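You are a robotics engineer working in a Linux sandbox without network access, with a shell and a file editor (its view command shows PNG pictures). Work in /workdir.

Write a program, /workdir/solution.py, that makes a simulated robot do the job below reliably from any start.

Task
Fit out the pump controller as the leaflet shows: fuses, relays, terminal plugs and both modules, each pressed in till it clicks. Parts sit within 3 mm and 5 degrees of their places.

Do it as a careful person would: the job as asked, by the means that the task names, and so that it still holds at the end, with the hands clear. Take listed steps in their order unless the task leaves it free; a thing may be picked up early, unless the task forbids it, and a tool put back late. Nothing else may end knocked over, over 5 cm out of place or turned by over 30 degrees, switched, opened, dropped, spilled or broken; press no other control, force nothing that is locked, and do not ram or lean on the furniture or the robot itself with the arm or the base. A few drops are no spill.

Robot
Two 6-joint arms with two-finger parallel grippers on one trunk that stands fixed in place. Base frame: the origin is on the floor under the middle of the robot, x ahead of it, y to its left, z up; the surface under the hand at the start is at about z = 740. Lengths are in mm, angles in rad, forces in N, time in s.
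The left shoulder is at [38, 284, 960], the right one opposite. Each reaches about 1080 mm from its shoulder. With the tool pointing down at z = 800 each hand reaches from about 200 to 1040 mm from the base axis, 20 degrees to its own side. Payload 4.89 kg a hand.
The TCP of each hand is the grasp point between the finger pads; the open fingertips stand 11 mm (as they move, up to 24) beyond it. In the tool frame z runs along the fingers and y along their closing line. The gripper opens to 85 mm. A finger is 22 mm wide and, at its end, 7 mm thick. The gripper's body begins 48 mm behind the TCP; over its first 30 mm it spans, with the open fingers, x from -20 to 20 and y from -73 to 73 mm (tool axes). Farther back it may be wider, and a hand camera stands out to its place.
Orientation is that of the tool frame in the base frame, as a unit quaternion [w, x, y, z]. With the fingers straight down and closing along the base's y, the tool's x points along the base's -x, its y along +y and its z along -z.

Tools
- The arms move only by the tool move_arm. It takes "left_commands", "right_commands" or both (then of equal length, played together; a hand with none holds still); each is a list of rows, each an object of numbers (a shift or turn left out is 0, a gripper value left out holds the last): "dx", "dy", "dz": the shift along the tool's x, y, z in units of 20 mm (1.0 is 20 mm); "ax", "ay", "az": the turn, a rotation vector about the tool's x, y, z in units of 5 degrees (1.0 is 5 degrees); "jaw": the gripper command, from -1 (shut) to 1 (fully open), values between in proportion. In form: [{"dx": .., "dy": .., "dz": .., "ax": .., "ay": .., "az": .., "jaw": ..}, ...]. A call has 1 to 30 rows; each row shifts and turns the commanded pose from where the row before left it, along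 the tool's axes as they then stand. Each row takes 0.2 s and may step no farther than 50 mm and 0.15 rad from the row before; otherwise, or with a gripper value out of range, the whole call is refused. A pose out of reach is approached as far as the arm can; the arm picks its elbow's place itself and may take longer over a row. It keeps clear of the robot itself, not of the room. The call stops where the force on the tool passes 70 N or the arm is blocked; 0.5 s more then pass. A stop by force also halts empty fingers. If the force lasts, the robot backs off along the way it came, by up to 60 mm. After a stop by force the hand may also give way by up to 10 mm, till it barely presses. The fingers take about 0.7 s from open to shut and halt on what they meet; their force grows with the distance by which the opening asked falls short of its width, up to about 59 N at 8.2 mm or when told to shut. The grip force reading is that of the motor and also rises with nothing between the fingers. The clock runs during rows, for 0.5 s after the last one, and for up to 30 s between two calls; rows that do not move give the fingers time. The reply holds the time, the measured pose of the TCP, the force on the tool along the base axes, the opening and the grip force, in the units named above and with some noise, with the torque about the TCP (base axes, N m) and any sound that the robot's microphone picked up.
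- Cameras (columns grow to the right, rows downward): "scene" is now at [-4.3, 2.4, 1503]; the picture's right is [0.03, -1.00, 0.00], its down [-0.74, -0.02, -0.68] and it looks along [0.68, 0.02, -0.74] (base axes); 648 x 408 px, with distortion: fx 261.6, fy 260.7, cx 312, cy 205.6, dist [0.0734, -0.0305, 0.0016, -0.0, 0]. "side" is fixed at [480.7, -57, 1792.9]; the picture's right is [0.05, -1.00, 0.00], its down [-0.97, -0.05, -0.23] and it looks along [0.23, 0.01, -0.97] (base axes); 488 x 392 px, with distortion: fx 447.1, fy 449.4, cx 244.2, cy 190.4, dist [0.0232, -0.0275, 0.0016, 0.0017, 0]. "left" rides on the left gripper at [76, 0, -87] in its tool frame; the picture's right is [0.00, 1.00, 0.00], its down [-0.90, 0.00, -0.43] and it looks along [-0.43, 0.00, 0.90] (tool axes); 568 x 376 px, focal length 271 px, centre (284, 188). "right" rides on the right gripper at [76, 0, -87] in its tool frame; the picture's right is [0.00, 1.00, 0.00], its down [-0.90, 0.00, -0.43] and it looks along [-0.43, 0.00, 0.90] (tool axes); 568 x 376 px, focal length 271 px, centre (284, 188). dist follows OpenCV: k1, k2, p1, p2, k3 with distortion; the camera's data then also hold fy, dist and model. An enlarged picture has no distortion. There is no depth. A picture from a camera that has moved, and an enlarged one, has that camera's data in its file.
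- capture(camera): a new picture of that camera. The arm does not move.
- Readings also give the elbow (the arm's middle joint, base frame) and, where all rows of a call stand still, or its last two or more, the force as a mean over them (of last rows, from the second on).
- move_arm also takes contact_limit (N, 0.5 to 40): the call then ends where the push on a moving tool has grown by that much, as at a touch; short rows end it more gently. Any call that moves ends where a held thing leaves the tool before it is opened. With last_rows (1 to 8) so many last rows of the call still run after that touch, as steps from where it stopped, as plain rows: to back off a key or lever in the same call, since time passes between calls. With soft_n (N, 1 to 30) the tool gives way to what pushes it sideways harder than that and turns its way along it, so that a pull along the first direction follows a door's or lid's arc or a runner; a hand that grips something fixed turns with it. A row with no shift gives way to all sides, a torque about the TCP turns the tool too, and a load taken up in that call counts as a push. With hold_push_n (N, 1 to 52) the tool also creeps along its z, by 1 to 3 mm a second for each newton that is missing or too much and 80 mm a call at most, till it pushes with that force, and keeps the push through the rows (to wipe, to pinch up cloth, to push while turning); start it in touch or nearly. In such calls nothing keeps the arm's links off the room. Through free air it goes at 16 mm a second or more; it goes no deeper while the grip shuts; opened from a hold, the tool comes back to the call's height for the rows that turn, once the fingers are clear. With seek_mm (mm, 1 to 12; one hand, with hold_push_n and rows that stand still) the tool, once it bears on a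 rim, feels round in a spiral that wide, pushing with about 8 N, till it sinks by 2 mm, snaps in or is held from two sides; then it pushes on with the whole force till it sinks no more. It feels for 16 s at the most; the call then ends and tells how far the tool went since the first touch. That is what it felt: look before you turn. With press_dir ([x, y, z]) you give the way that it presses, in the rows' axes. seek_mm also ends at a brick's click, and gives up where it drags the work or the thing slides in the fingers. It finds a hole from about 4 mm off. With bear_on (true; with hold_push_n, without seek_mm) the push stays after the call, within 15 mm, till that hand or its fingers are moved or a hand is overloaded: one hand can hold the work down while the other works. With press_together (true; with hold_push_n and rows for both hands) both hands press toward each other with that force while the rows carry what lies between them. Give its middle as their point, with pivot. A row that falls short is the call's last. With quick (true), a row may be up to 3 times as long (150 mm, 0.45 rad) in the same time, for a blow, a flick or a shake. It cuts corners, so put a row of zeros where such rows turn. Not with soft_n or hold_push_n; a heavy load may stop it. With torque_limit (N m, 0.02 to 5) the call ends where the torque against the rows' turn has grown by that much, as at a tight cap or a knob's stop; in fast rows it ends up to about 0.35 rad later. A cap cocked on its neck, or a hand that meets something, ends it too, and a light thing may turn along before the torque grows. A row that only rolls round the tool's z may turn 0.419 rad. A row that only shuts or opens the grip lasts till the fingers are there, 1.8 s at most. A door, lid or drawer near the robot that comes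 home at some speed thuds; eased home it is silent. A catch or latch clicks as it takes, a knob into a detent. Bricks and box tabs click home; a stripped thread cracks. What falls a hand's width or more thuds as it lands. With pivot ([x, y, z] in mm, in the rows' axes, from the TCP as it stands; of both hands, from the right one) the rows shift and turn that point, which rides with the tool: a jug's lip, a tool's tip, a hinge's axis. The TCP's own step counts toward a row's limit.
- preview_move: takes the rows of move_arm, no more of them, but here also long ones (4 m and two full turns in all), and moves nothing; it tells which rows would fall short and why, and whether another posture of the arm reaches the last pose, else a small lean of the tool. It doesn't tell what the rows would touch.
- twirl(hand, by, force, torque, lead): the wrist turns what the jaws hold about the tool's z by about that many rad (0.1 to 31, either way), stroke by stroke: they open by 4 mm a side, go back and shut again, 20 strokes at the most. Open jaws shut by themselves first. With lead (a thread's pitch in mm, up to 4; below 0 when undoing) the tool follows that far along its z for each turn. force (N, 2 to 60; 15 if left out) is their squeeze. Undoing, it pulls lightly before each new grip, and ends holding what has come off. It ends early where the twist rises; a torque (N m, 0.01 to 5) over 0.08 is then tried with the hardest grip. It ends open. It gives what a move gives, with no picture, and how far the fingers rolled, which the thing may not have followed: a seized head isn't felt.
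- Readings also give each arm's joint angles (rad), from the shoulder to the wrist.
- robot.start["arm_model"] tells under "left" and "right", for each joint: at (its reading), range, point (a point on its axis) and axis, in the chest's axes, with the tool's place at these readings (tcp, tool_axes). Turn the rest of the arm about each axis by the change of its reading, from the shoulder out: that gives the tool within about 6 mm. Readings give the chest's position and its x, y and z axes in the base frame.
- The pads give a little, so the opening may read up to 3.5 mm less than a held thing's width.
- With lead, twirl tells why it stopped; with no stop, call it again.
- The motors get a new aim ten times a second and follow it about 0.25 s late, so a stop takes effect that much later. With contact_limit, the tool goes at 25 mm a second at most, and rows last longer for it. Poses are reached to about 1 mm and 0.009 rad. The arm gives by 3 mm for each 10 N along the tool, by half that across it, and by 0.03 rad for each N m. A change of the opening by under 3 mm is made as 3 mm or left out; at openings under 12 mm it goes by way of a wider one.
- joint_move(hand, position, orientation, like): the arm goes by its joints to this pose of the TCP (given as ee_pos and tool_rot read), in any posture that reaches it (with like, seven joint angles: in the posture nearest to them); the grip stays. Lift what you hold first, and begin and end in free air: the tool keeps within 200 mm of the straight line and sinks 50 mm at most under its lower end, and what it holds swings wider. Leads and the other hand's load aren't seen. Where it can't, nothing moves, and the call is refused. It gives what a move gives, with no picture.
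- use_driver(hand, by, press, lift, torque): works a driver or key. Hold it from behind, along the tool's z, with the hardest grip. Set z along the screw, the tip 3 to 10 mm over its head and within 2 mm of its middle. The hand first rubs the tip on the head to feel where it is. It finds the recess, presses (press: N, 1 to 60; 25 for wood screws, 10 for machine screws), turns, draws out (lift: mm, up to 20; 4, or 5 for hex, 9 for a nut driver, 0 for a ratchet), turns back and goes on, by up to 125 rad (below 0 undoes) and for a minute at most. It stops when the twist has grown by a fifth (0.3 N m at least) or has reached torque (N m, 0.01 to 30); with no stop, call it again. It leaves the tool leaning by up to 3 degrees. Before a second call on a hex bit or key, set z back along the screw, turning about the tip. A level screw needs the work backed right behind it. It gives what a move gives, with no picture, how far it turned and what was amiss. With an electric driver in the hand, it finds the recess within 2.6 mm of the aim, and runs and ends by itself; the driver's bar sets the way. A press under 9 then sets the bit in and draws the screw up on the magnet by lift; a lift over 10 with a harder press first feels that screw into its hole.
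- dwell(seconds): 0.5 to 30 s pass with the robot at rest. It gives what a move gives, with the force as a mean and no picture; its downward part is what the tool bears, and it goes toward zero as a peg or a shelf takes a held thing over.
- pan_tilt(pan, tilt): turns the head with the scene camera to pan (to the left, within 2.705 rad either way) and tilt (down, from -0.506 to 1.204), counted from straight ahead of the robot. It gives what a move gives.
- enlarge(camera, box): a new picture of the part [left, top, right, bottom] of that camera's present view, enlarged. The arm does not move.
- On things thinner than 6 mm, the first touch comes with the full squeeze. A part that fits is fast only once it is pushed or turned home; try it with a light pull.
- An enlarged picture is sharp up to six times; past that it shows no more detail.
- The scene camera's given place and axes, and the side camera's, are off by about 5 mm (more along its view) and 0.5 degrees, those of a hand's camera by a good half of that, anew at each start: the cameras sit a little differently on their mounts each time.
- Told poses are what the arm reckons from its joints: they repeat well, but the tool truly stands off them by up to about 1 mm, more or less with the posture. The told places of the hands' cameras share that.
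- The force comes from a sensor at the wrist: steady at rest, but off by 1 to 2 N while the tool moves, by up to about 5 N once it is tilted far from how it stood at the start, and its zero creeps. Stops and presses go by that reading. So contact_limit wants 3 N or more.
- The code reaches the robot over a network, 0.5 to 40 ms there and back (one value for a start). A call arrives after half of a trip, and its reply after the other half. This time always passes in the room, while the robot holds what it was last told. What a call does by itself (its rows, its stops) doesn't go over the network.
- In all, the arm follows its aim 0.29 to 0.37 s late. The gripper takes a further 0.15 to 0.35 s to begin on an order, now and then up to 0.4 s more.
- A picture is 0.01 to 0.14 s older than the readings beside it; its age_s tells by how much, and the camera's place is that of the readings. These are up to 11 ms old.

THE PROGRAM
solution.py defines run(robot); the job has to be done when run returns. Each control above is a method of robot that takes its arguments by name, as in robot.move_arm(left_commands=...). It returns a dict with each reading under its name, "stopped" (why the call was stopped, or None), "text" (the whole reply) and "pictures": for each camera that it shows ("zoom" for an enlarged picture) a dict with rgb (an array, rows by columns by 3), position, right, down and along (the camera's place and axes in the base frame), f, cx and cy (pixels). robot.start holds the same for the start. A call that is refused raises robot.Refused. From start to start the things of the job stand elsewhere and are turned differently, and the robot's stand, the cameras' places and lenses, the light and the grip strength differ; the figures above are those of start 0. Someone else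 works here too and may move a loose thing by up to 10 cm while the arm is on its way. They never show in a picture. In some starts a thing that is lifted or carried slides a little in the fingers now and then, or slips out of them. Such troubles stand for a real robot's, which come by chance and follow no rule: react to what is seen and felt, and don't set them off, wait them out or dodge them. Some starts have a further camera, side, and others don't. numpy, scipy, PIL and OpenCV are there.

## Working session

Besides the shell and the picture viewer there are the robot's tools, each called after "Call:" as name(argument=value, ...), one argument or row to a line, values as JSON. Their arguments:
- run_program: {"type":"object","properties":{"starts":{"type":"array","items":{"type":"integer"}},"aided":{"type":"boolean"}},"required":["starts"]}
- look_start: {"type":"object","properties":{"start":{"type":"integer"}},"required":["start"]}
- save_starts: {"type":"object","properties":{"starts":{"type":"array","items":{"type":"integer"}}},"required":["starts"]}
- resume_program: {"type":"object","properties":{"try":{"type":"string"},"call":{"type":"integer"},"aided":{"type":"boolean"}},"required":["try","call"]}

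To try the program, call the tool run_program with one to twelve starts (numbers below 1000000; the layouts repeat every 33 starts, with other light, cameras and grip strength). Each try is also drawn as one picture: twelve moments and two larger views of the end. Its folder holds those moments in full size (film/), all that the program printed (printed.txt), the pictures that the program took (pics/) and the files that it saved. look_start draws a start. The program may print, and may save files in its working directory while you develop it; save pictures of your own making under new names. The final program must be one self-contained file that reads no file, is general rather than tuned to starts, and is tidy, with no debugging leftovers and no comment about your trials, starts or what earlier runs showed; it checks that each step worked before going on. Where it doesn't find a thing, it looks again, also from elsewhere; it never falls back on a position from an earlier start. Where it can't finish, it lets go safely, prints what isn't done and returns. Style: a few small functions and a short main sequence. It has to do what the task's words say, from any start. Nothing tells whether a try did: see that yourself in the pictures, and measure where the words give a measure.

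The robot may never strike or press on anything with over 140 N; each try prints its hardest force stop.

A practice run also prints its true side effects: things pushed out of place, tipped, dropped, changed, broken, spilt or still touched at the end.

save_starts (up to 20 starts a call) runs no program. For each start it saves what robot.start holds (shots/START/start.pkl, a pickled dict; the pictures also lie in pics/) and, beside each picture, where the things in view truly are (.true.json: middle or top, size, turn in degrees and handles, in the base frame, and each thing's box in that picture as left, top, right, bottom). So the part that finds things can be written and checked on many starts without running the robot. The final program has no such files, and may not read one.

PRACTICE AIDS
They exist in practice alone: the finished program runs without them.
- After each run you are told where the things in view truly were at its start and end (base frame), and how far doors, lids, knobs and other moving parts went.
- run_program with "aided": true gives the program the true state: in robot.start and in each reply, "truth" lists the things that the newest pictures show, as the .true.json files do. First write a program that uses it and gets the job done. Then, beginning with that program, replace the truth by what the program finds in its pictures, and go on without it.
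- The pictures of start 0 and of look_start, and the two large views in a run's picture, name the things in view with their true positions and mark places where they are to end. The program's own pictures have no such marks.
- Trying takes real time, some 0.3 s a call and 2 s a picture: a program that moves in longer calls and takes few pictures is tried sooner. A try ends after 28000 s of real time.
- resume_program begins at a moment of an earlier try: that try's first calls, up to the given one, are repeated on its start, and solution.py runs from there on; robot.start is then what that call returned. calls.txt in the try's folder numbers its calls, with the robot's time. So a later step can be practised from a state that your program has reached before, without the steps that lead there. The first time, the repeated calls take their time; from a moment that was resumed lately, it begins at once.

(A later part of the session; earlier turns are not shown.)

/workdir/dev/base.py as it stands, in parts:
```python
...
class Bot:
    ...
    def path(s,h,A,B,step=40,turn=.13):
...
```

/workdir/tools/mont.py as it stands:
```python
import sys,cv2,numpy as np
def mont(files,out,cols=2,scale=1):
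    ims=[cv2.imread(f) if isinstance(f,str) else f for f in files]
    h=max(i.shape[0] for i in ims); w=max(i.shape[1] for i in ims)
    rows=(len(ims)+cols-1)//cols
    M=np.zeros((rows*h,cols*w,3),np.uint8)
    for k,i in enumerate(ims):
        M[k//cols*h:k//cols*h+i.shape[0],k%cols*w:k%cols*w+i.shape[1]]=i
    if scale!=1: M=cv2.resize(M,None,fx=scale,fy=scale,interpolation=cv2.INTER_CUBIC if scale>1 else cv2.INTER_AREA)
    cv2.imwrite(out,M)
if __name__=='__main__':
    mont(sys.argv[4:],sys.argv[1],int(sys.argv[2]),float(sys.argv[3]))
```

View /tmp/m.png

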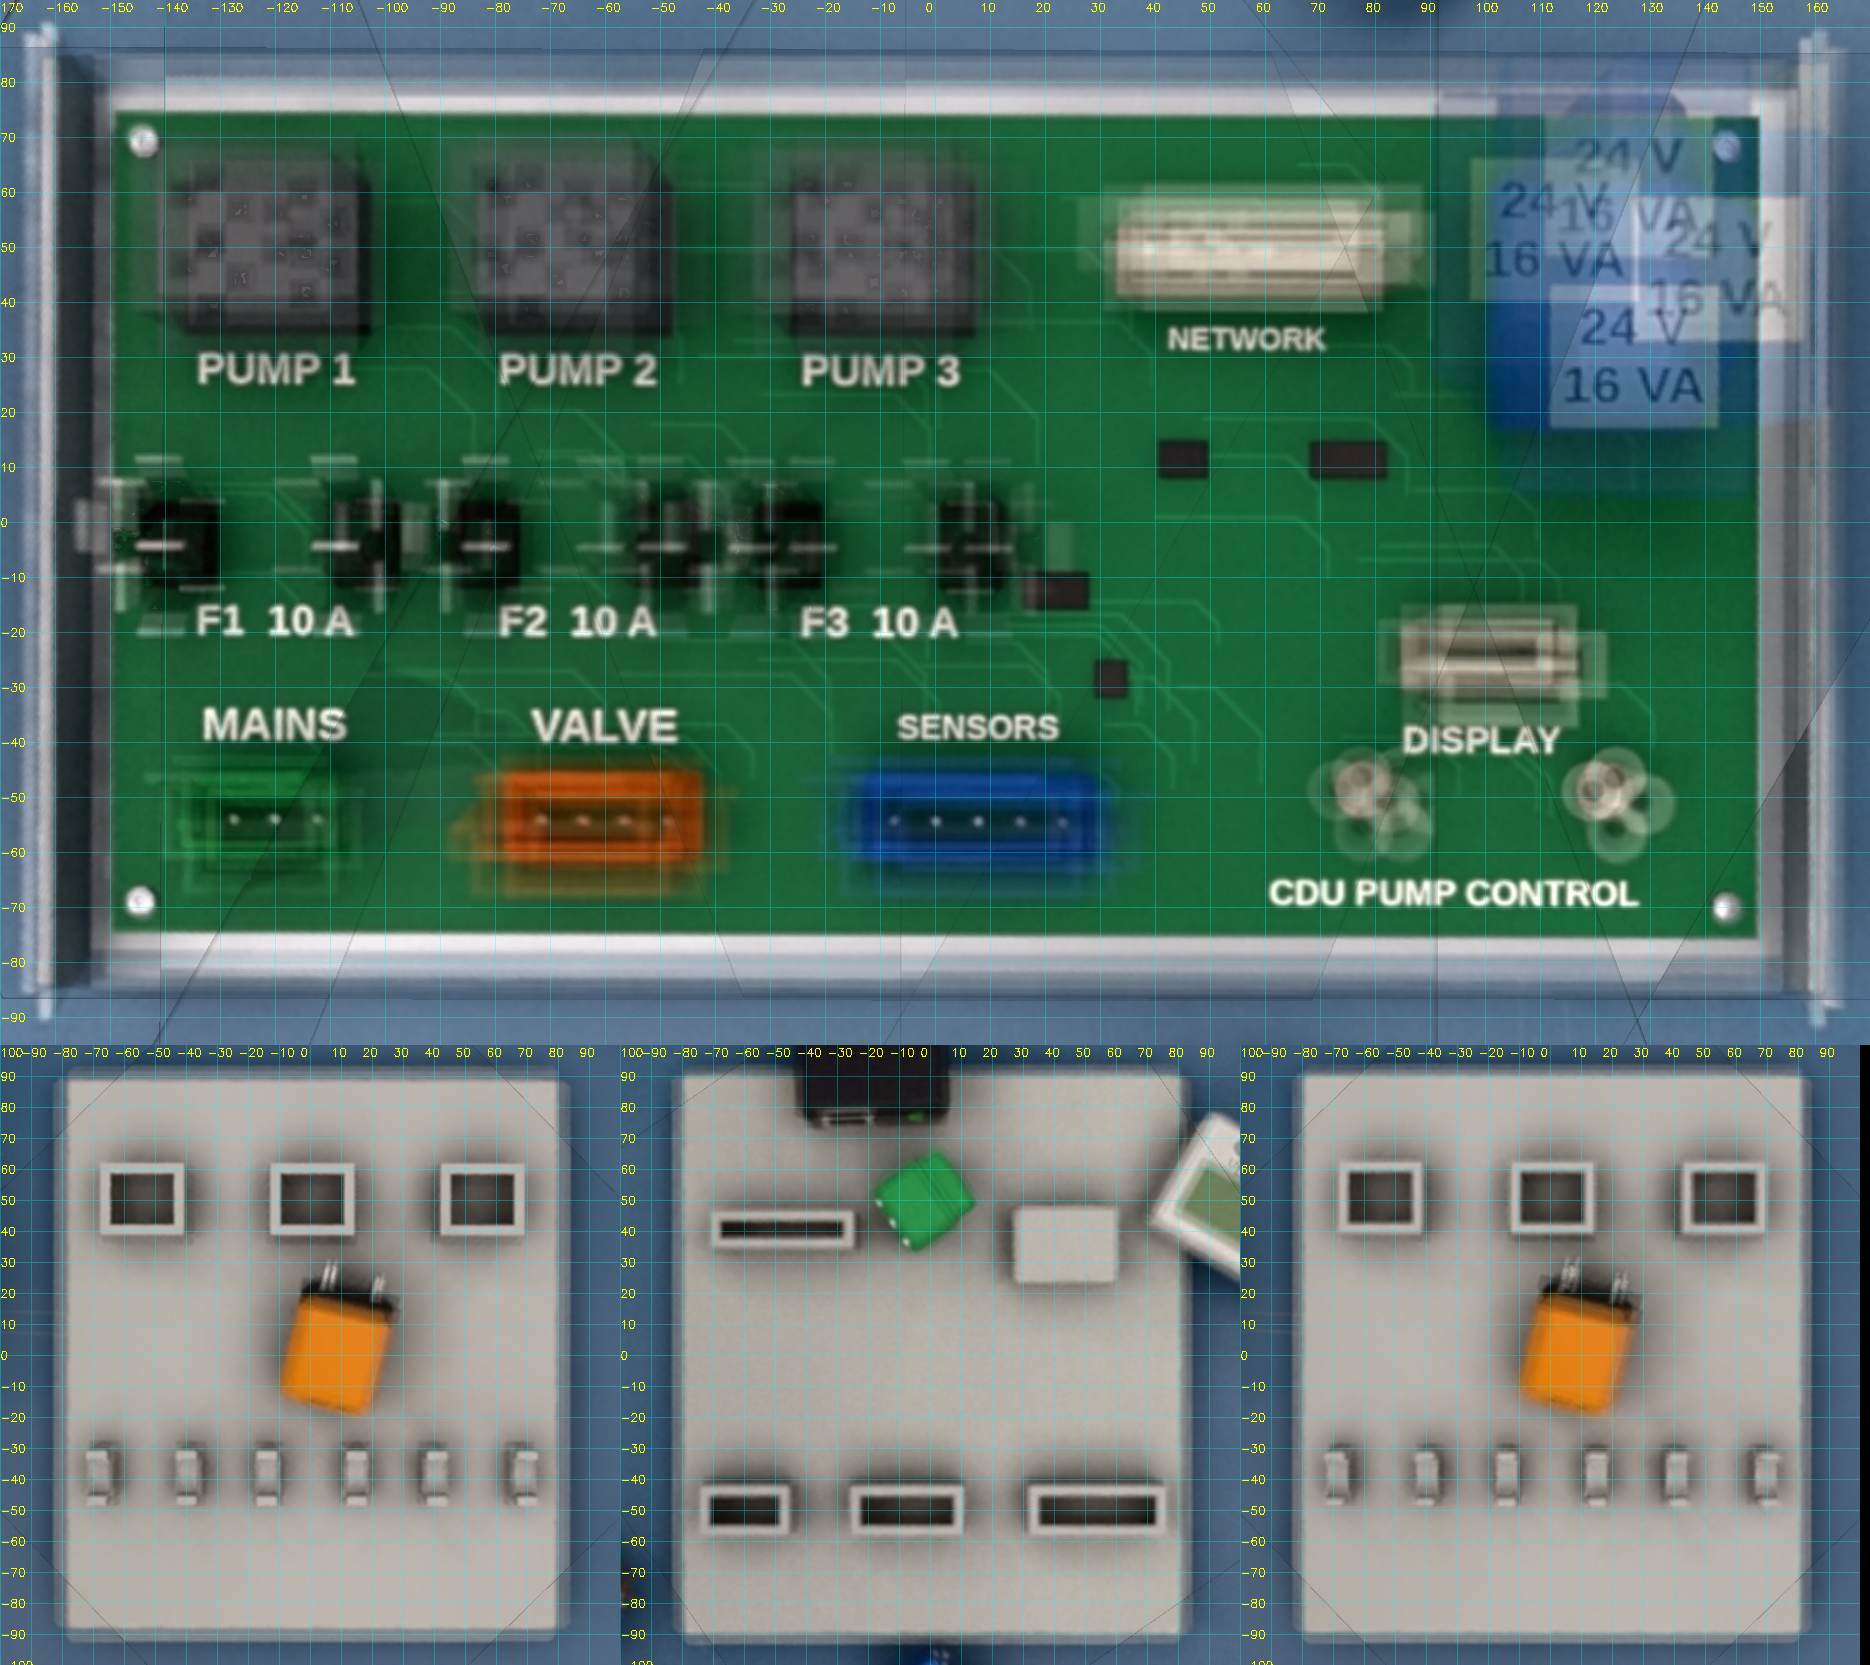

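```bash
cd /workdir; df -h . | tail -1; mkdir -p src
cat > src/1_geometry.py <<'E'
"""Fits out the pump controller: fuses, relays, terminal plugs, network module, display.

Things are found by fitting solid models to pictures. A part is picked up as it lies, passed from
hand to hand until one holds it by its top, lined up with its socket by sight and pressed home.
Lengths are in mm, angles in rad; a pose is a 4 x 4 matrix, and most helpers take stacks of them.
"""
from functools import cached_property, lru_cache
from itertools import product

import cv2
import numpy as np
from scipy.optimize import least_squares
from scipy.spatial import ConvexHull
from scipy.spatial.transform import Rotation

X, Y, Z = np.eye(3)
TABLE_Z = 740.0
RANDOM = np.random.default_rng(0)
inv, norm = np.linalg.inv, np.linalg.norm


class Setback(Exception):
    """A step did not work out."""


# ---------------------------------------------------------------- geometry

def pose(place=(0, 0, 0), axes=np.eye(3)):
    place, axes = np.asarray(place, float), np.asarray(axes, float)
    out = np.zeros(np.broadcast_shapes(place.shape[:-1], axes.shape[:-2]) + (4, 4))
    out[..., :3, :3], out[..., :3, 3], out[..., 3, 3] = axes, place, 1
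    return out


def turn(vector):
    return pose(axes=Rotation.from_rotvec(vector).as_matrix())


def turn_vector(frame):
    return Rotation.from_matrix(frame[..., :3, :3]).as_rotvec()


def swing(start, end):
    """The smallest turn vector that takes one direction to another."""
    axis = np.cross(start, end)
    return unit(axis) * np.arctan2(norm(axis), start @ end)


def unit(vector):
    return vector / (norm(vector, axis=-1, keepdims=True) + 1e-12)


def carry(frame, points):
    """Points under one frame, or one point under many frames."""
    return np.asarray(points) @ np.swapaxes(frame[..., :3, :3], -1, -2) + frame[..., :3, 3]


def nudged(frame, step, pivot):
    """The frame turned by step[:3] about its own point pivot and shifted by step[3:]."""
    out = turn(step[..., :3]) @ frame
    out[..., :3, 3] += carry(frame, pivot) - carry(out, pivot) + step[..., 3:]
    return out


def sphere_points(count):
    index = np.arange(count) + 0.5
    z, angle = 1 - 2 * index / count, np.pi * (1 + 5 ** 0.5) * index
    return np.c_[np.sqrt(1 - z * z) * np.cos(angle), np.sqrt(1 - z * z) * np.sin(angle), z]


def span(middle, width):
    return middle - width / 2, middle + width / 2


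def block(x, y, z, bevel=0.0):
    """Corners of a box. Each side is a range, or a width about zero."""
    ranges = np.array([span(0, side) if np.isscalar(side) else side for side in (x, y, z)], float)
    signs = np.array(list(product((-1, 1), repeat=3)))
    cuts = (1 - np.eye(3)) * bevel if bevel else [0]
    return np.vstack([ranges.mean(1) + signs * (np.ptp(ranges, axis=1) / 2 - cut) for cut in cuts])


def lathe(x, y, *rings, sides=16):
    """Corners of an upright round body from its rings (radius, height)."""
    angle = np.arange(sides) * 2 * np.pi / sides
    return np.vstack([np.c_[x + r * np.cos(angle), y + r * np.sin(angle), np.full(sides, z)] for r, z in rings])


def bounds(*corner_sets):
    """The boxes (lowest and highest corner) round sets of corners."""
    return np.array([[corners.min(0), corners.max(0)] for corners in corner_sets])


def gap(boxes, other_boxes, frames):
    """The least room between two sets of boxes, for each pose of the second in the first's frame."""
    frames = np.reshape(frames, (-1, 4, 4)).astype(np.float32)
    if len(frames) > 500:
        return np.concatenate([gap(boxes, other_boxes, frames[i:i + 500]) for i in range(0, len(frames), 500)])
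    theirs = np.swapaxes(frames[:, :3, :3], 1, 2)
    ours = np.broadcast_to(np.eye(3), theirs.shape)
    crossed = np.cross(ours[:, :, None], theirs[:, None]).reshape(-1, 9, 3) + 1e-4 * X
    axes = unit(np.concatenate([ours, theirs, crossed], 1))

    def shadows(some, directions):
        return np.float32(directions @ some.mean(1).T), np.float32(abs(directions) @ np.ptp(some, axis=1).T / 2)

    middle, half = shadows(boxes, axes)
    other_middle, other_half = shadows(other_boxes, axes @ frames[:, :3, :3])
    other_middle += axes @ frames[:, :3, 3:]
    room = abs(middle[..., None] - other_middle[:, :, None]) - half[..., None] - other_half[:, :, None]
    return room.max(1).min((1, 2), initial=np.inf)


class Shape:
    """A rigid thing made of convex solids (colour, corners), sampled about every pitch mm."""

    SIGHTS = np.float32(sphere_points(300))

    def __init__(self, solids, pitch=3.0, boxes=None):
        self.solids, self.pitch = solids, pitch
        self.extent = bounds(np.vstack([corners for _, corners in solids]))
        self.boxes = self.extent if boxes is None else bounds(*boxes)
        self.middle, self.radius = self.extent[0].mean(0), norm(np.ptp(self.extent[0], axis=0)) / 2
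        self.hulls = [ConvexHull(corners) for _, corners in solids]
        planes = [np.unique(hull.equations.round(5), axis=0) for hull in self.hulls]
        self.planes, self.first_plane = np.float32(np.vstack(planes)), np.cumsum([0] + [*map(len, planes[:-1])])

    def hides(self, points, eye):
        """Which of the points this shape hides from the eye; both in its own frame."""
        height = np.float32(points) @ self.planes[:, :3].T + self.planes[:, 3] + 0.01
        climb = np.float32(eye - points) @ self.planes[:, :3].T + 1e-6
        crossing = -height / climb
        enter = np.maximum.reduceat(np.where(climb < 0, crossing, 0), self.first_plane, axis=1)
        leave = np.minimum.reduceat(np.where(climb > 0, crossing, 1), self.first_plane, axis=1)
        return (np.maximum(enter, 0) < leave).any(1)

    @cached_property
    def edges(self):
        """Samples of the edges: place, direction and the normals of the two faces that meet."""
        samples = []
        for hull in self.hulls:
            normals, owed = hull.equations[:, :3], 0.5
            for face, side in product(range(len(normals)), range(3)):
                other = hull.neighbors[face, side]
                if other > face and normals[face] @ normals[other] < 0.9999:
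                    a, b = hull.points[np.delete(hull.simplices[face], side)]
                    count, owed = divmod(owed + norm(b - a) * 2.5 / self.pitch, 1)
                    samples += [(a + (b - a) * (i + 0.5) / count, unit(b - a), normals[face], normals[other])
                                for i in range(int(count)) if norm(b - a) > 0.3]
        return np.swapaxes(samples, 0, 1)

    @cached_property
    def skin(self):
        """Samples of the surface: place, colour and the area that each shows along each of SIGHTS."""
        points, colours, areas = [], [], []
        for (colour, _), hull in zip(self.solids, self.hulls):
            a, b, c = np.swapaxes(hull.points[hull.simplices], 0, 1)
            total = np.cumsum(norm(np.cross(b - a, c - a), axis=1) / 2)
            index = np.arange(max(16, int(total[-1] / self.pitch ** 2))) + 0.5
            face = np.searchsorted(total, index / len(index) * total[-1])
            share = np.outer(index, (0.75488, 0.56984)) % 1
            share = np.where(share.sum(1, keepdims=True) > 1, 1 - share, share)
            points.append(a[face] + share[:, :1] * (b - a)[face] + share[:, 1:] * (c - a)[face])
            areas.append(hull.equations[face, :3] * total[-1] / len(index))
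            colours += [colour] * len(index)
        points, areas = np.vstack(points), np.vstack(areas)
        shown = np.float32(np.maximum(self.SIGHTS @ areas.T, 0))
        for row, sight in zip(shown, self.SIGHTS):
            row[row > 0] *= ~self.hides(points[row > 0], sight * 5000)
        seen = shown.any(0)
        return np.float32(points[seen]), np.array(colours)[seen], shown[:, seen]


E
cat > /tmp/edge.py <<'E'
class View:
    def __init__(self, picture, frame, screens=()):
        self.rgb, self.frame, self.screens = np.float32(picture["rgb"]), frame, screens
        self.focal, self.centre = picture["f"], np.array([picture["cx"], picture["cy"]]) - 0.5
        self.eye, self.size, self.blurred = frame[:3, 3], np.array(self.rgb.shape[1::-1]), {}

    def project(self, points):
        """Pixels of points in the room, and how many pixels a millimetre covers there."""
        local = carry(inv(self.frame), points)
        scale = self.focal / np.maximum(local[..., 2:], 1)
        return local[..., :2] * scale + self.centre, scale

    def sees(self, points):
        pixels = self.project(points)[0]
        clear = ((pixels > 3) & (pixels < self.size - 4)).all(1)
        for shape, frame in self.screens:
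            clear[clear] = ~shape.hides(carry(inv(frame), points[clear]), carry(inv(frame), self.eye))
        return clear

    def edges_near(self, pixels, strides):
        """How many strides away the nearest clear edge lies from each pixel, and how much it counts."""
        blur = round(max(0.7, 0.9 * np.median(norm(strides, axis=1))), 1)
        if blur not in self.blurred:
            self.blurred = {blur: cv2.GaussianBlur(self.rgb, (0, 0), blur)}
        steps = np.arange(-10, 11)
        line = cv2.remap(self.blurred[blur], np.float32(pixels[:, None] + steps[:, None] * strides[:, None]), None,
                         cv2.INTER_CUBIC, borderMode=cv2.BORDER_REPLICATE)
        slope = norm(line[:, 2:] - line[:, :-2], axis=2) / (line.mean((1, 2))[:, None] + 40)
        before, here, after = slope[:, :-2], slope[:, 1:-1], slope[:, 2:]
        offset = steps[2:-2] + 0.5 * (after - before) / np.maximum(2 * here - before - after, 1e-6)
        merit = ((here >= before) & (here > after)) * here ** 2 / (here ** 2 + 0.01) * np.exp(-(offset / 4.5) ** 2)
        best = np.arange(len(pixels)), merit.argmax(1)
        return np.clip(offset[best], -9, 9), merit[best]


def visible_edges(shape, frame, view):
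    """The edge samples that the view should show, with a weight that favours outlines over creases."""
    points, directions, left, right = shape.edges
    eye = carry(inv(frame), view.eye)
    facing = np.array([((eye - points) * normal).sum(1) > 0 for normal in (left, right)])
    outline = facing[0] != facing[1]
    keep = outline | facing[0] & ((left * right).sum(1) < 0.8)
    keep[keep] = view.sees(carry(frame, points[keep]))
    keep[keep] = ~shape.hides(points[keep], eye)
    return points[keep], directions[keep], np.where(outline, 1, 0.5)[keep]


def edge_errors(view, points, directions, stride):
    """For edge samples in the room: across which direction, and how far, the picture's edges lie off."""
    pixels, scale = view.project(points)
    along = unit(view.project(points + 0.1 * directions)[0] - pixels)
    across = unit(np.cross(points - view.eye, directions))
    normal = np.c_[-along[:, 1], along[:, 0]]
    gain = ((view.project(points + 0.1 * across)[0] - pixels) * normal).sum(1) * 10
    length = np.maximum(stride * scale, 0.5)
    offset, merit = view.edges_near(pixels, normal * length)
    return across, offset * length[:, 0] / gain, merit


def snap(shape, frame, views, strides=(0.35, 0.18, 0.09), play=0.4, upright=False):
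    """Refines a pose until the shape's edges lie on those in the pictures.

    Each view may be off by about play. Returns the pose, the share of the edges that the pictures
    bear out, and the pose as the last view sees it."""
    shifts, support = np.zeros((len(views), 3)), 0.0
    stiffness = np.r_[np.full(3, 0.02 * shape.radius ** 2), np.full(3, 0.02), np.repeat(np.ones(len(views)) * 0.3 / np.square(play), 3)]
    stiffness[[0, 1, 5]] += 1e12 * upright
    for stride in strides:
        samples = [visible_edges(shape, frame, view) for view in views]
        for _ in range(4):
            matrix, pull, found = np.diag(stiffness), -stiffness * np.r_[np.zeros(6), shifts.ravel()], 0
            for i, (view, (points, directions, weight)) in enumerate(zip(views, samples)):
                if len(points) < 5:
                    continue
                points = carry(frame, points)
                across, error, merit = edge_errors(view, points + shifts[i], directions @ frame[:3, :3].T, stride)
                rows = np.c_[np.cross(points - carry(frame, shape.middle), across), across,
                             np.kron(np.eye(len(views))[i], across)]
                matrix += rows.T @ (rows * (merit * weight)[:, None])
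                pull += rows.T @ (error * merit * weight)
                found += merit @ weight
            step = np.linalg.solve(matrix, pull)
            frame, shifts = nudged(frame, step[:6], shape.middle), shifts + step[6:].reshape(-1, 3)
            support = found / (sum(weight.sum() for *_, weight in samples) + 5)
    return frame, support, pose(shifts[-1]) @ frame
E
cat src/1_geometry.py /tmp/edge.py > dev/lib0.py
cat > dev/dims.py <<'E'
import sys; sys.path.insert(0,'dev')
from cal import A,B,mont,cv2,np
from lib0 import *
import json,os
def relay(p):
    return [('black',block(p['bx'],p['by'],(0,p['bh']),p['bb'])),('orange',block(p['cx'],p['cy'],(p['c0'],p['c1']),p['cb']))]+[('steel',lathe(x,y,(p['pr'],0),(p['pr'],-p['pl']+.5),(p['pr']-.4,-p['pl']),sides=12)) for x,y in((-8,6),(-8,-6),(8,3.5),(8,-3.5))]
def plug(n):
  def f(p):
    w=n*p['pitch']; xs=(np.arange(n)-(n-1)/2)*p['pitch']
    return [('orange',block(w+p['dw'],p['by'],(0,p['bh']),p['bb'])),('orange',block(w-p['dn'],(p['n0'],p['n1']),(-p['nl'],1),p['nb']))]+[('steel',lathe(x,p['sy'],(p['sr'],p['bh']),(p['sr2'],p['bh']+p['sh']),sides=8)) for x in xs]+[('black',block(span(x,p['hw']),(-p['by']/2-.1,-7),(p['h0'],p['h1']))) for x in xs]
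  return f
def net(p):
    h=p['bh']
    return [('black',block(p['bx'],p['by'],(0,h),p['bb'])),('gold',block((p['t0'],p['t1']),p['tt'],(-p['tl'],0))),('gold',block((p['t2'],p['t3']),p['tt'],(-p['tl'],0))),
      ('white',block((p['j0'],p['j1']),p['jy'],(h-1,h+p['jh']))),('black',block((p['k0'],p['k1']),(p['k2'],p['k3']),(h-1,h+p['jh']+.1))),('green',block((p['l0'],p['l1']),p['ly'],(h-1,h+p['lh']))),('white',block(p['ax'],(-p['by']/2-.1,-8),(p['a0'],p['a1'])))]
def disp(p):
    h=p['bh']
    return [('white',block(p['bx'],p['by'],(0,h),p['bb'])),('black',block(p['cx'],(p['c0'],p['c1']),(-p['cl'],1),p['cb'])),('lcd',block(p['lx'],(p['l0'],p['l1']),(h-1,h+p['lh'])))]+[('white',lathe(s*p['px'],p['py'],(p['pr'],0),(p['pr'],-p['pl']+.7),(p['pr']-.6,-p['pl']),sides=12)) for s in(-1,1)]+[('black',lathe(s*p['kx'],p['ky'],(p['kr'],h-1),(p['kr'],h+p['lh']))) for s in(-1,0,1)]
def fuse(p):
    L=lambda *r:lathe(0,0,*r,sides=24)[:,::-1]
    return [('white',L((p['r'],-p['l']),(p['r'],p['l']))),('green',L((p['r']+.06,-p['g']),(p['r']+.06,p['g'])))]+[('steel',L((p['R'],s*p['c0']),(p['R'],s*(p['c1']-p['b'])),(p['R']-p['b'],s*p['c1']))) for s in(-1,1)]
P={'relay':dict(bx=28,by=22,bh=5,bb=.6,cx=27.4,cy=21.4,c0=4.5,c1=36,cb=1.5,pr=1,pl=8),
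 'plug':dict(pitch=7.6,dw=0,by=16,bh=16,bb=1,dn=1,n0=-2.5,n1=6.5,nl=8,nb=.8,sy=1,sr=2.3,sr2=1.5,sh=.8,hw=4.6,h0=4,h1=10),
 'net':dict(bx=46,by=18,bh=36,bb=1,t0=-19.5,t1=-9,t2=-5.5,t3=19.5,tt=1.6,tl=7.5,j0=-17,j1=-1,jy=14,jh=.4,k0=-15,k1=-3,k2=-5,k3=5,l0=10,l1=14,ly=4,lh=.5,ax=36,a0=13,a1=23),
 'disp':dict(bx=56,by=38,bh=14,bb=1.5,cx=24,c0=9.5,c1=14.5,cl=8,cb=.6,lx=45,l0=-4,l1=14,lh=.2,px=22,py=-12,pr=1.7,pl=10,kx=13,ky=-13,kr=3),
 'fuse':dict(r=4.9,l=9.5,g=1.3,R=5,c0=10.4,c1=19,b=.5)}
if os.path.exists('dev/dims.json'): P.update(json.load(open('dev/dims.json')))
def fingers(w):
    t=24-max(0,w/2-5)**2/108
    return Shape([('black',block(23,sorted((s*(w/2+.3),s*(w/2+14))),(-40,t))) for s in(-1,1)])
def tv(tag): return [View(s,s['C']) for s in A if s['tag']==tag]
def hv(tag): return [View(s,inv(s['Ts']['right'])@s['C'],[(fingers(s['op']['right']),np.eye(4))]) for s in B if s['tag']==tag or s['tag']==tag+'o']
def lying(c,yaw): return [pose(c)@turn(Z*np.radians(yaw+k))@turn(X*s*np.pi/2) for s in(-1,1) for k in (0,180)]
def held(c): return [pose(c)@pose(axes=r.as_matrix()) for r in Rotation.create_group('O') if abs(r.as_matrix()[1,0])>.9]
sets={'relay':[(relay,tv('relay'),lying((713,300,761),-113)),(relay,tv('relay2'),lying((832,161,751),-40))],
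'plug':[(plug(4),tv('plugO'),lying((717,-162,748),-36)),(plug(5),tv('plugB'),lying((679,-287,748),38)),(plug(3),tv('plugG'),lying((850,-283,758),-146)),(plug(4),hv('plugH'),held((0,0,14)))],
'net':[(net,tv('net'),lying((898,-266,759),-88)),(net,hv('netH'),held((0,0,13)))],
'disp':[(disp,tv('disp'),[pose((846,-388,753))@turn(Z*np.radians(60))]),(disp,hv('dispH'),held((0,0,20)))],
'fuse':[(fuse,tv('fuse'),[pose((685,120,745))@turn(Z*np.radians(85))])]}
def draw(sh,T,v,k=1):
    im=cv2.resize(np.uint8(np.clip(v.rgb[:,:,::-1]*1.2,0,255)),None,fx=k,fy=k)
    for q in v.project(carry(T,visible_edges(sh,T,v)[0]))[0]: cv2.circle(im,tuple(int(a) for a in ((q+.5)*k-.5)*16),12,(255,0,255),-1,cv2.LINE_AA,4)
    return im
def score(sh,T,v):
    pts,d,w=visible_edges(sh,T,v)
    if len(pts)<5: return 0,0
    a,e,m=edge_errors(v,carry(T,pts),d@T[:3,:3].T,.06); return (m*w*np.exp(-(e/.2)**2)).sum(),w.sum()
if __name__=='__main__':
  ims=[]
  for name in sys.argv[2:]:
    p=P[name]; S=[]
    for f,vs,T0 in sets[name]:
        sh=Shape(f(p)); r=[snap(sh,T@pose(-sh.middle),vs,(.5,.35,.18,.09)) for T in T0]; print(name,[round(a[1],2) for a in r]); S.append([f,vs,max(r,key=lambda a:a[1])[0]])
    for sweep,rng in enumerate(eval(sys.argv[1])):
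        Ts=[]
        for s in S:
            sh=Shape(s[0](p)); s[2]=snap(sh,s[2],s[1])[0]; Ts.append([snap(sh,s[2],s[1][i+1:]+s[1][:i+1],(.18,.09),play=.5)[2] for i in range(len(s[1]))])
        if not rng: break
        def total(p):
            t=0
            for s,T in zip(S,Ts):
                sh=Shape(s[0](p),2); r=np.sum([score(sh,a,v) for a,v in zip(T,s[1])],0); t+=r[0]-.3*r[1]
            return t
        for k in p:
            c=[p[k]+d for d in np.linspace(-rng,rng,9)*(.1 if k=='pitch' else 1) if p[k]<0 or p[k]+d>(.65 if k=='pr' else .04) or k in('dw','sy')]; v=[total({**p,k:a}) for a in c]; p[k]=round(c[int(np.argmax(v))],3)
        print(name,round(max(v)),p,flush=True)
    for s,T in zip(S,Ts):
        for i in (1,3): ims.append(draw(Shape(s[0](p)),T[i],s[1][i]))
    json.dump(p,open(f'dev/dims_{name}.json','w'))
  mont(ims,f'/tmp/d_{sys.argv[2]}.png',4,.85)
E
export OMP_NUM_THREADS=1; (time python3 dev/dims.py "[1.2,.5,.2,.1,0]" relay net fuse > /tmp/o1 2>&1 &  time python3 dev/dims.py "[1.2,.5,.2,.1,0]" plug disp >/tmp/o2 2>&1; wait); sed 's/np.float64//g; s/[()'"'"']//g' /tmp/o1 /tmp/o2
```

```text
/dev/vda        252G  1.7G   80G   3% /
relay [0.21, 0.66, 0.69, 0.21]
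relay [0.23, 0.71, 0.74, 0.23]
relay 1902 {bx: 28.0, by: 22.0, bh: 5.0, bb: 0.6, cx: 27.4, cy: 21.7, c0: 5.1, c1: 36.0, cb: 1.5, pr: 1.3, pl: 7.7}
relay 2471 {bx: 27.875, by: 22.0, bh: 5.0, bb: 0.475, cx: 27.525, cy: 21.575, c0: 5.1, c1: 36.0, cb: 1.5, pr: 1.3, pl: 7.825}
relay 2640 {bx: 27.825, by: 21.9, bh: 5.05, bb: 0.475, cx: 27.575, cy: 21.625, c0: 5.05, c1: 36.0, cb: 1.5, pr: 1.35, pl: 7.825}
relay 2708 {bx: 27.9, by: 21.925, bh: 5.05, bb: 0.525, cx: 27.6, cy: 21.65, c0: 5.05, c1: 36.0, cb: 1.5, pr: 1.325, pl: 7.85}
net [0.36, 0.6, 0.78, 0.41]
net [0.24, 0.61, 0.67, 0.26, 0.17, 0.17, 0.24, 0.24]
net 2033 {bx: 46.0, by: 17.7, bh: 36.0, bb: 1.0, t0: -19.2, t1: -9.0, t2: -5.2, t3: 19.2, tt: 1.6, tl: 7.8, j0: -17.3, j1: -1.0, jy: 14.3, jh: 0.4, k0: -15.0, k1: -3.0, k2: -5.0, k3: 5.0, l0: 10.9, l1: 15.2, ly: 4.3, lh: 0.5, ax: 36.3, a0: 13.9, a1: 21.8}
net 2527 {bx: 46.0, by: 17.825, bh: 36.0, bb: 1.125, t0: -19.075, t1: -9.0, t2: -5.075, t3: 19.075, tt: 1.6, tl: 7.8, j0: -17.175, j1: -0.875, jy: 14.05, jh: 0.4, k0: -15.125, k1: -3.0, k2: -5.125, k3: 5.125, l0: 10.9, l1: 15.075, ly: 4.3, lh: 0.625, ax: 36.3, a0: 14.275, a1: 21.3}
net 2670 {bx: 46.0, by: 17.925, bh: 36.0, bb: 1.175, t0: -19.075, t1: -8.95, t2: -5.075, t3: 19.075, tt: 1.5, tl: 7.75, j0: -17.125, j1: -0.875, jy: 14.05, jh: 0.4, k0: -15.025, k1: -3.0, k2: -5.075, k3: 5.125, l0: 10.9, l1: 15.075, ly: 4.15, lh: 0.575, ax: 36.3, a0: 14.425, a1: 21.1}
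net 2739 {bx: 46.025, by: 17.975, bh: 36.0, bb: 1.2, t0: -19.125, t1: -8.9, t2: -5.075, t3: 19.075, tt: 1.55, tl: 7.7, j0: -17.125, j1: -0.875, jy: 14.05, jh: 0.4, k0: -15.075, k1: -3.0, k2: -5.075, k3: 5.125, l0: 10.9, l1: 15.1, ly: 4.225, lh: 0.575, ax: 36.275, a0: 14.425, a1: 21.0}
fuse [0.72]
fuse 248 {r: 4.9, l: 9.2, g: 1.3, R: 5.0, c0: 9.2, c1: 19.0, b: 0.8}
fuse 329 {r: 4.9, l: 9.2, g: 1.3, R: 5.125, c0: 9.325, c1: 19.0, b: 0.8}
fuse 350 {r: 4.95, l: 9.25, g: 1.35, R: 5.075, c0: 9.325, c1: 19.0, b: 0.8}
fuse 365 {r: 4.925, l: 9.25, g: 1.325, R: 5.075, c0: 9.325, c1: 19.0, b: 0.8}
plug [0.37, 0.41, 0.55, 0.42]
plug [0.3, 0.36, 0.5, 0.39]
plug [0.37, 0.46, 0.55, 0.43]
plug [0.41, 0.5, 0.55, 0.38, 0.3, 0.33, 0.35, 0.35]
plug 848 {pitch: 7.63, dw: 0.0, by: 16.0, bh: 16.0, bb: 1.0, dn: 1.9, n0: -2.8, n1: 6.5, nl: 8.0, nb: 0.8, sy: -0.2, sr: 1.1, sr2: 2.1, sh: 0.8, hw: 4.6, h0: 3.7, h1: 10.6}
plug 965 {pitch: 7.618, dw: 0.0, by: 16.125, bh: 16.125, bb: 1.0, dn: 1.9, n0: -2.8, n1: 6.625, nl: 8.125, nb: 0.8, sy: -0.45, sr: 1.225, sr2: 2.1, sh: 0.925, hw: 4.475, h0: 3.825, h1: 10.6}
plug 1352 {pitch: 7.608, dw: 0.0, by: 16.125, bh: 16.125, bb: 1.0, dn: 1.9, n0: -2.9, n1: 6.725, nl: 8.125, nb: 0.75, sy: -0.6, sr: 1.125, sr2: 2.0, sh: 1.025, hw: 4.575, h0: 3.925, h1: 10.65}
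plug 1530 {pitch: 7.6, dw: 0.025, by: 16.225, bh: 16.175, bb: 0.975, dn: 1.9, n0: -2.8, n1: 6.75, nl: 8.175, nb: 0.7, sy: -0.675, sr: 1.025, sr2: 1.975, sh: 1.025, hw: 4.525, h0: 4.025, h1: 10.55}
disp [0.74]
disp [0.21, 0.16, 0.17, 0.2, 0.17, 0.18, 0.48, 0.35]
disp 1312 {bx: 56.0, by: 38.0, bh: 14.0, bb: 1.5, cx: 24.0, c0: 9.5, c1: 14.5, cl: 8.0, cb: 0.6, lx: 44.7, l0: -4.0, l1: 14.0, lh: 0.2, px: 22.0, py: -12.0, pr: 1.7, pl: 8.8, kx: 12.7, ky: -12.7, kr: 3.0}
disp 1533 {bx: 56.0, by: 38.0, bh: 14.125, bb: 1.5, cx: 24.0, c0: 9.375, c1: 14.375, cl: 8.0, cb: 0.6, lx: 44.575, l0: -4.125, l1: 14.0, lh: 0.075, px: 22.0, py: -12.125, pr: 1.7, pl: 8.675, kx: 12.7, ky: -12.7, kr: 2.875}
disp 1752 {bx: 55.9, by: 38.05, bh: 14.225, bb: 1.5, cx: 23.95, c0: 9.375, c1: 14.275, cl: 7.95, cb: 0.55, lx: 44.525, l0: -4.125, l1: 13.9, lh: 0.125, px: 22.0, py: -12.175, pr: 1.75, pl: 8.625, kx: 12.7, ky: -12.7, kr: 2.875}
disp 1887 {bx: 55.85, by: 38.05, bh: 14.325, bb: 1.5, cx: 24.0, c0: 9.45, c1: 14.2, cl: 7.925, cb: 0.55, lx: 44.5, l0: -4.125, l1: 13.875, lh: 0.125, px: 22.0, py: -12.175, pr: 1.725, pl: 8.625, kx: 12.675, ky: -12.7, kr: 2.9}
real	2m15.635s
user	2m13.649s
sys	0m0.541s

real	3m16.124s
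user	5m28.093s
sys	0m1.193s
```

```bash
cd /workdir; python3 - <<'E'
import cv2,numpy as np
a=cv2.imread('/tmp/d_relay.png');b=cv2.imread('/tmp/d_plug.png')
cv2.imwrite('/tmp/m.png',np.vstack([a[:640],b]))
E
```

```text
(no output)
```

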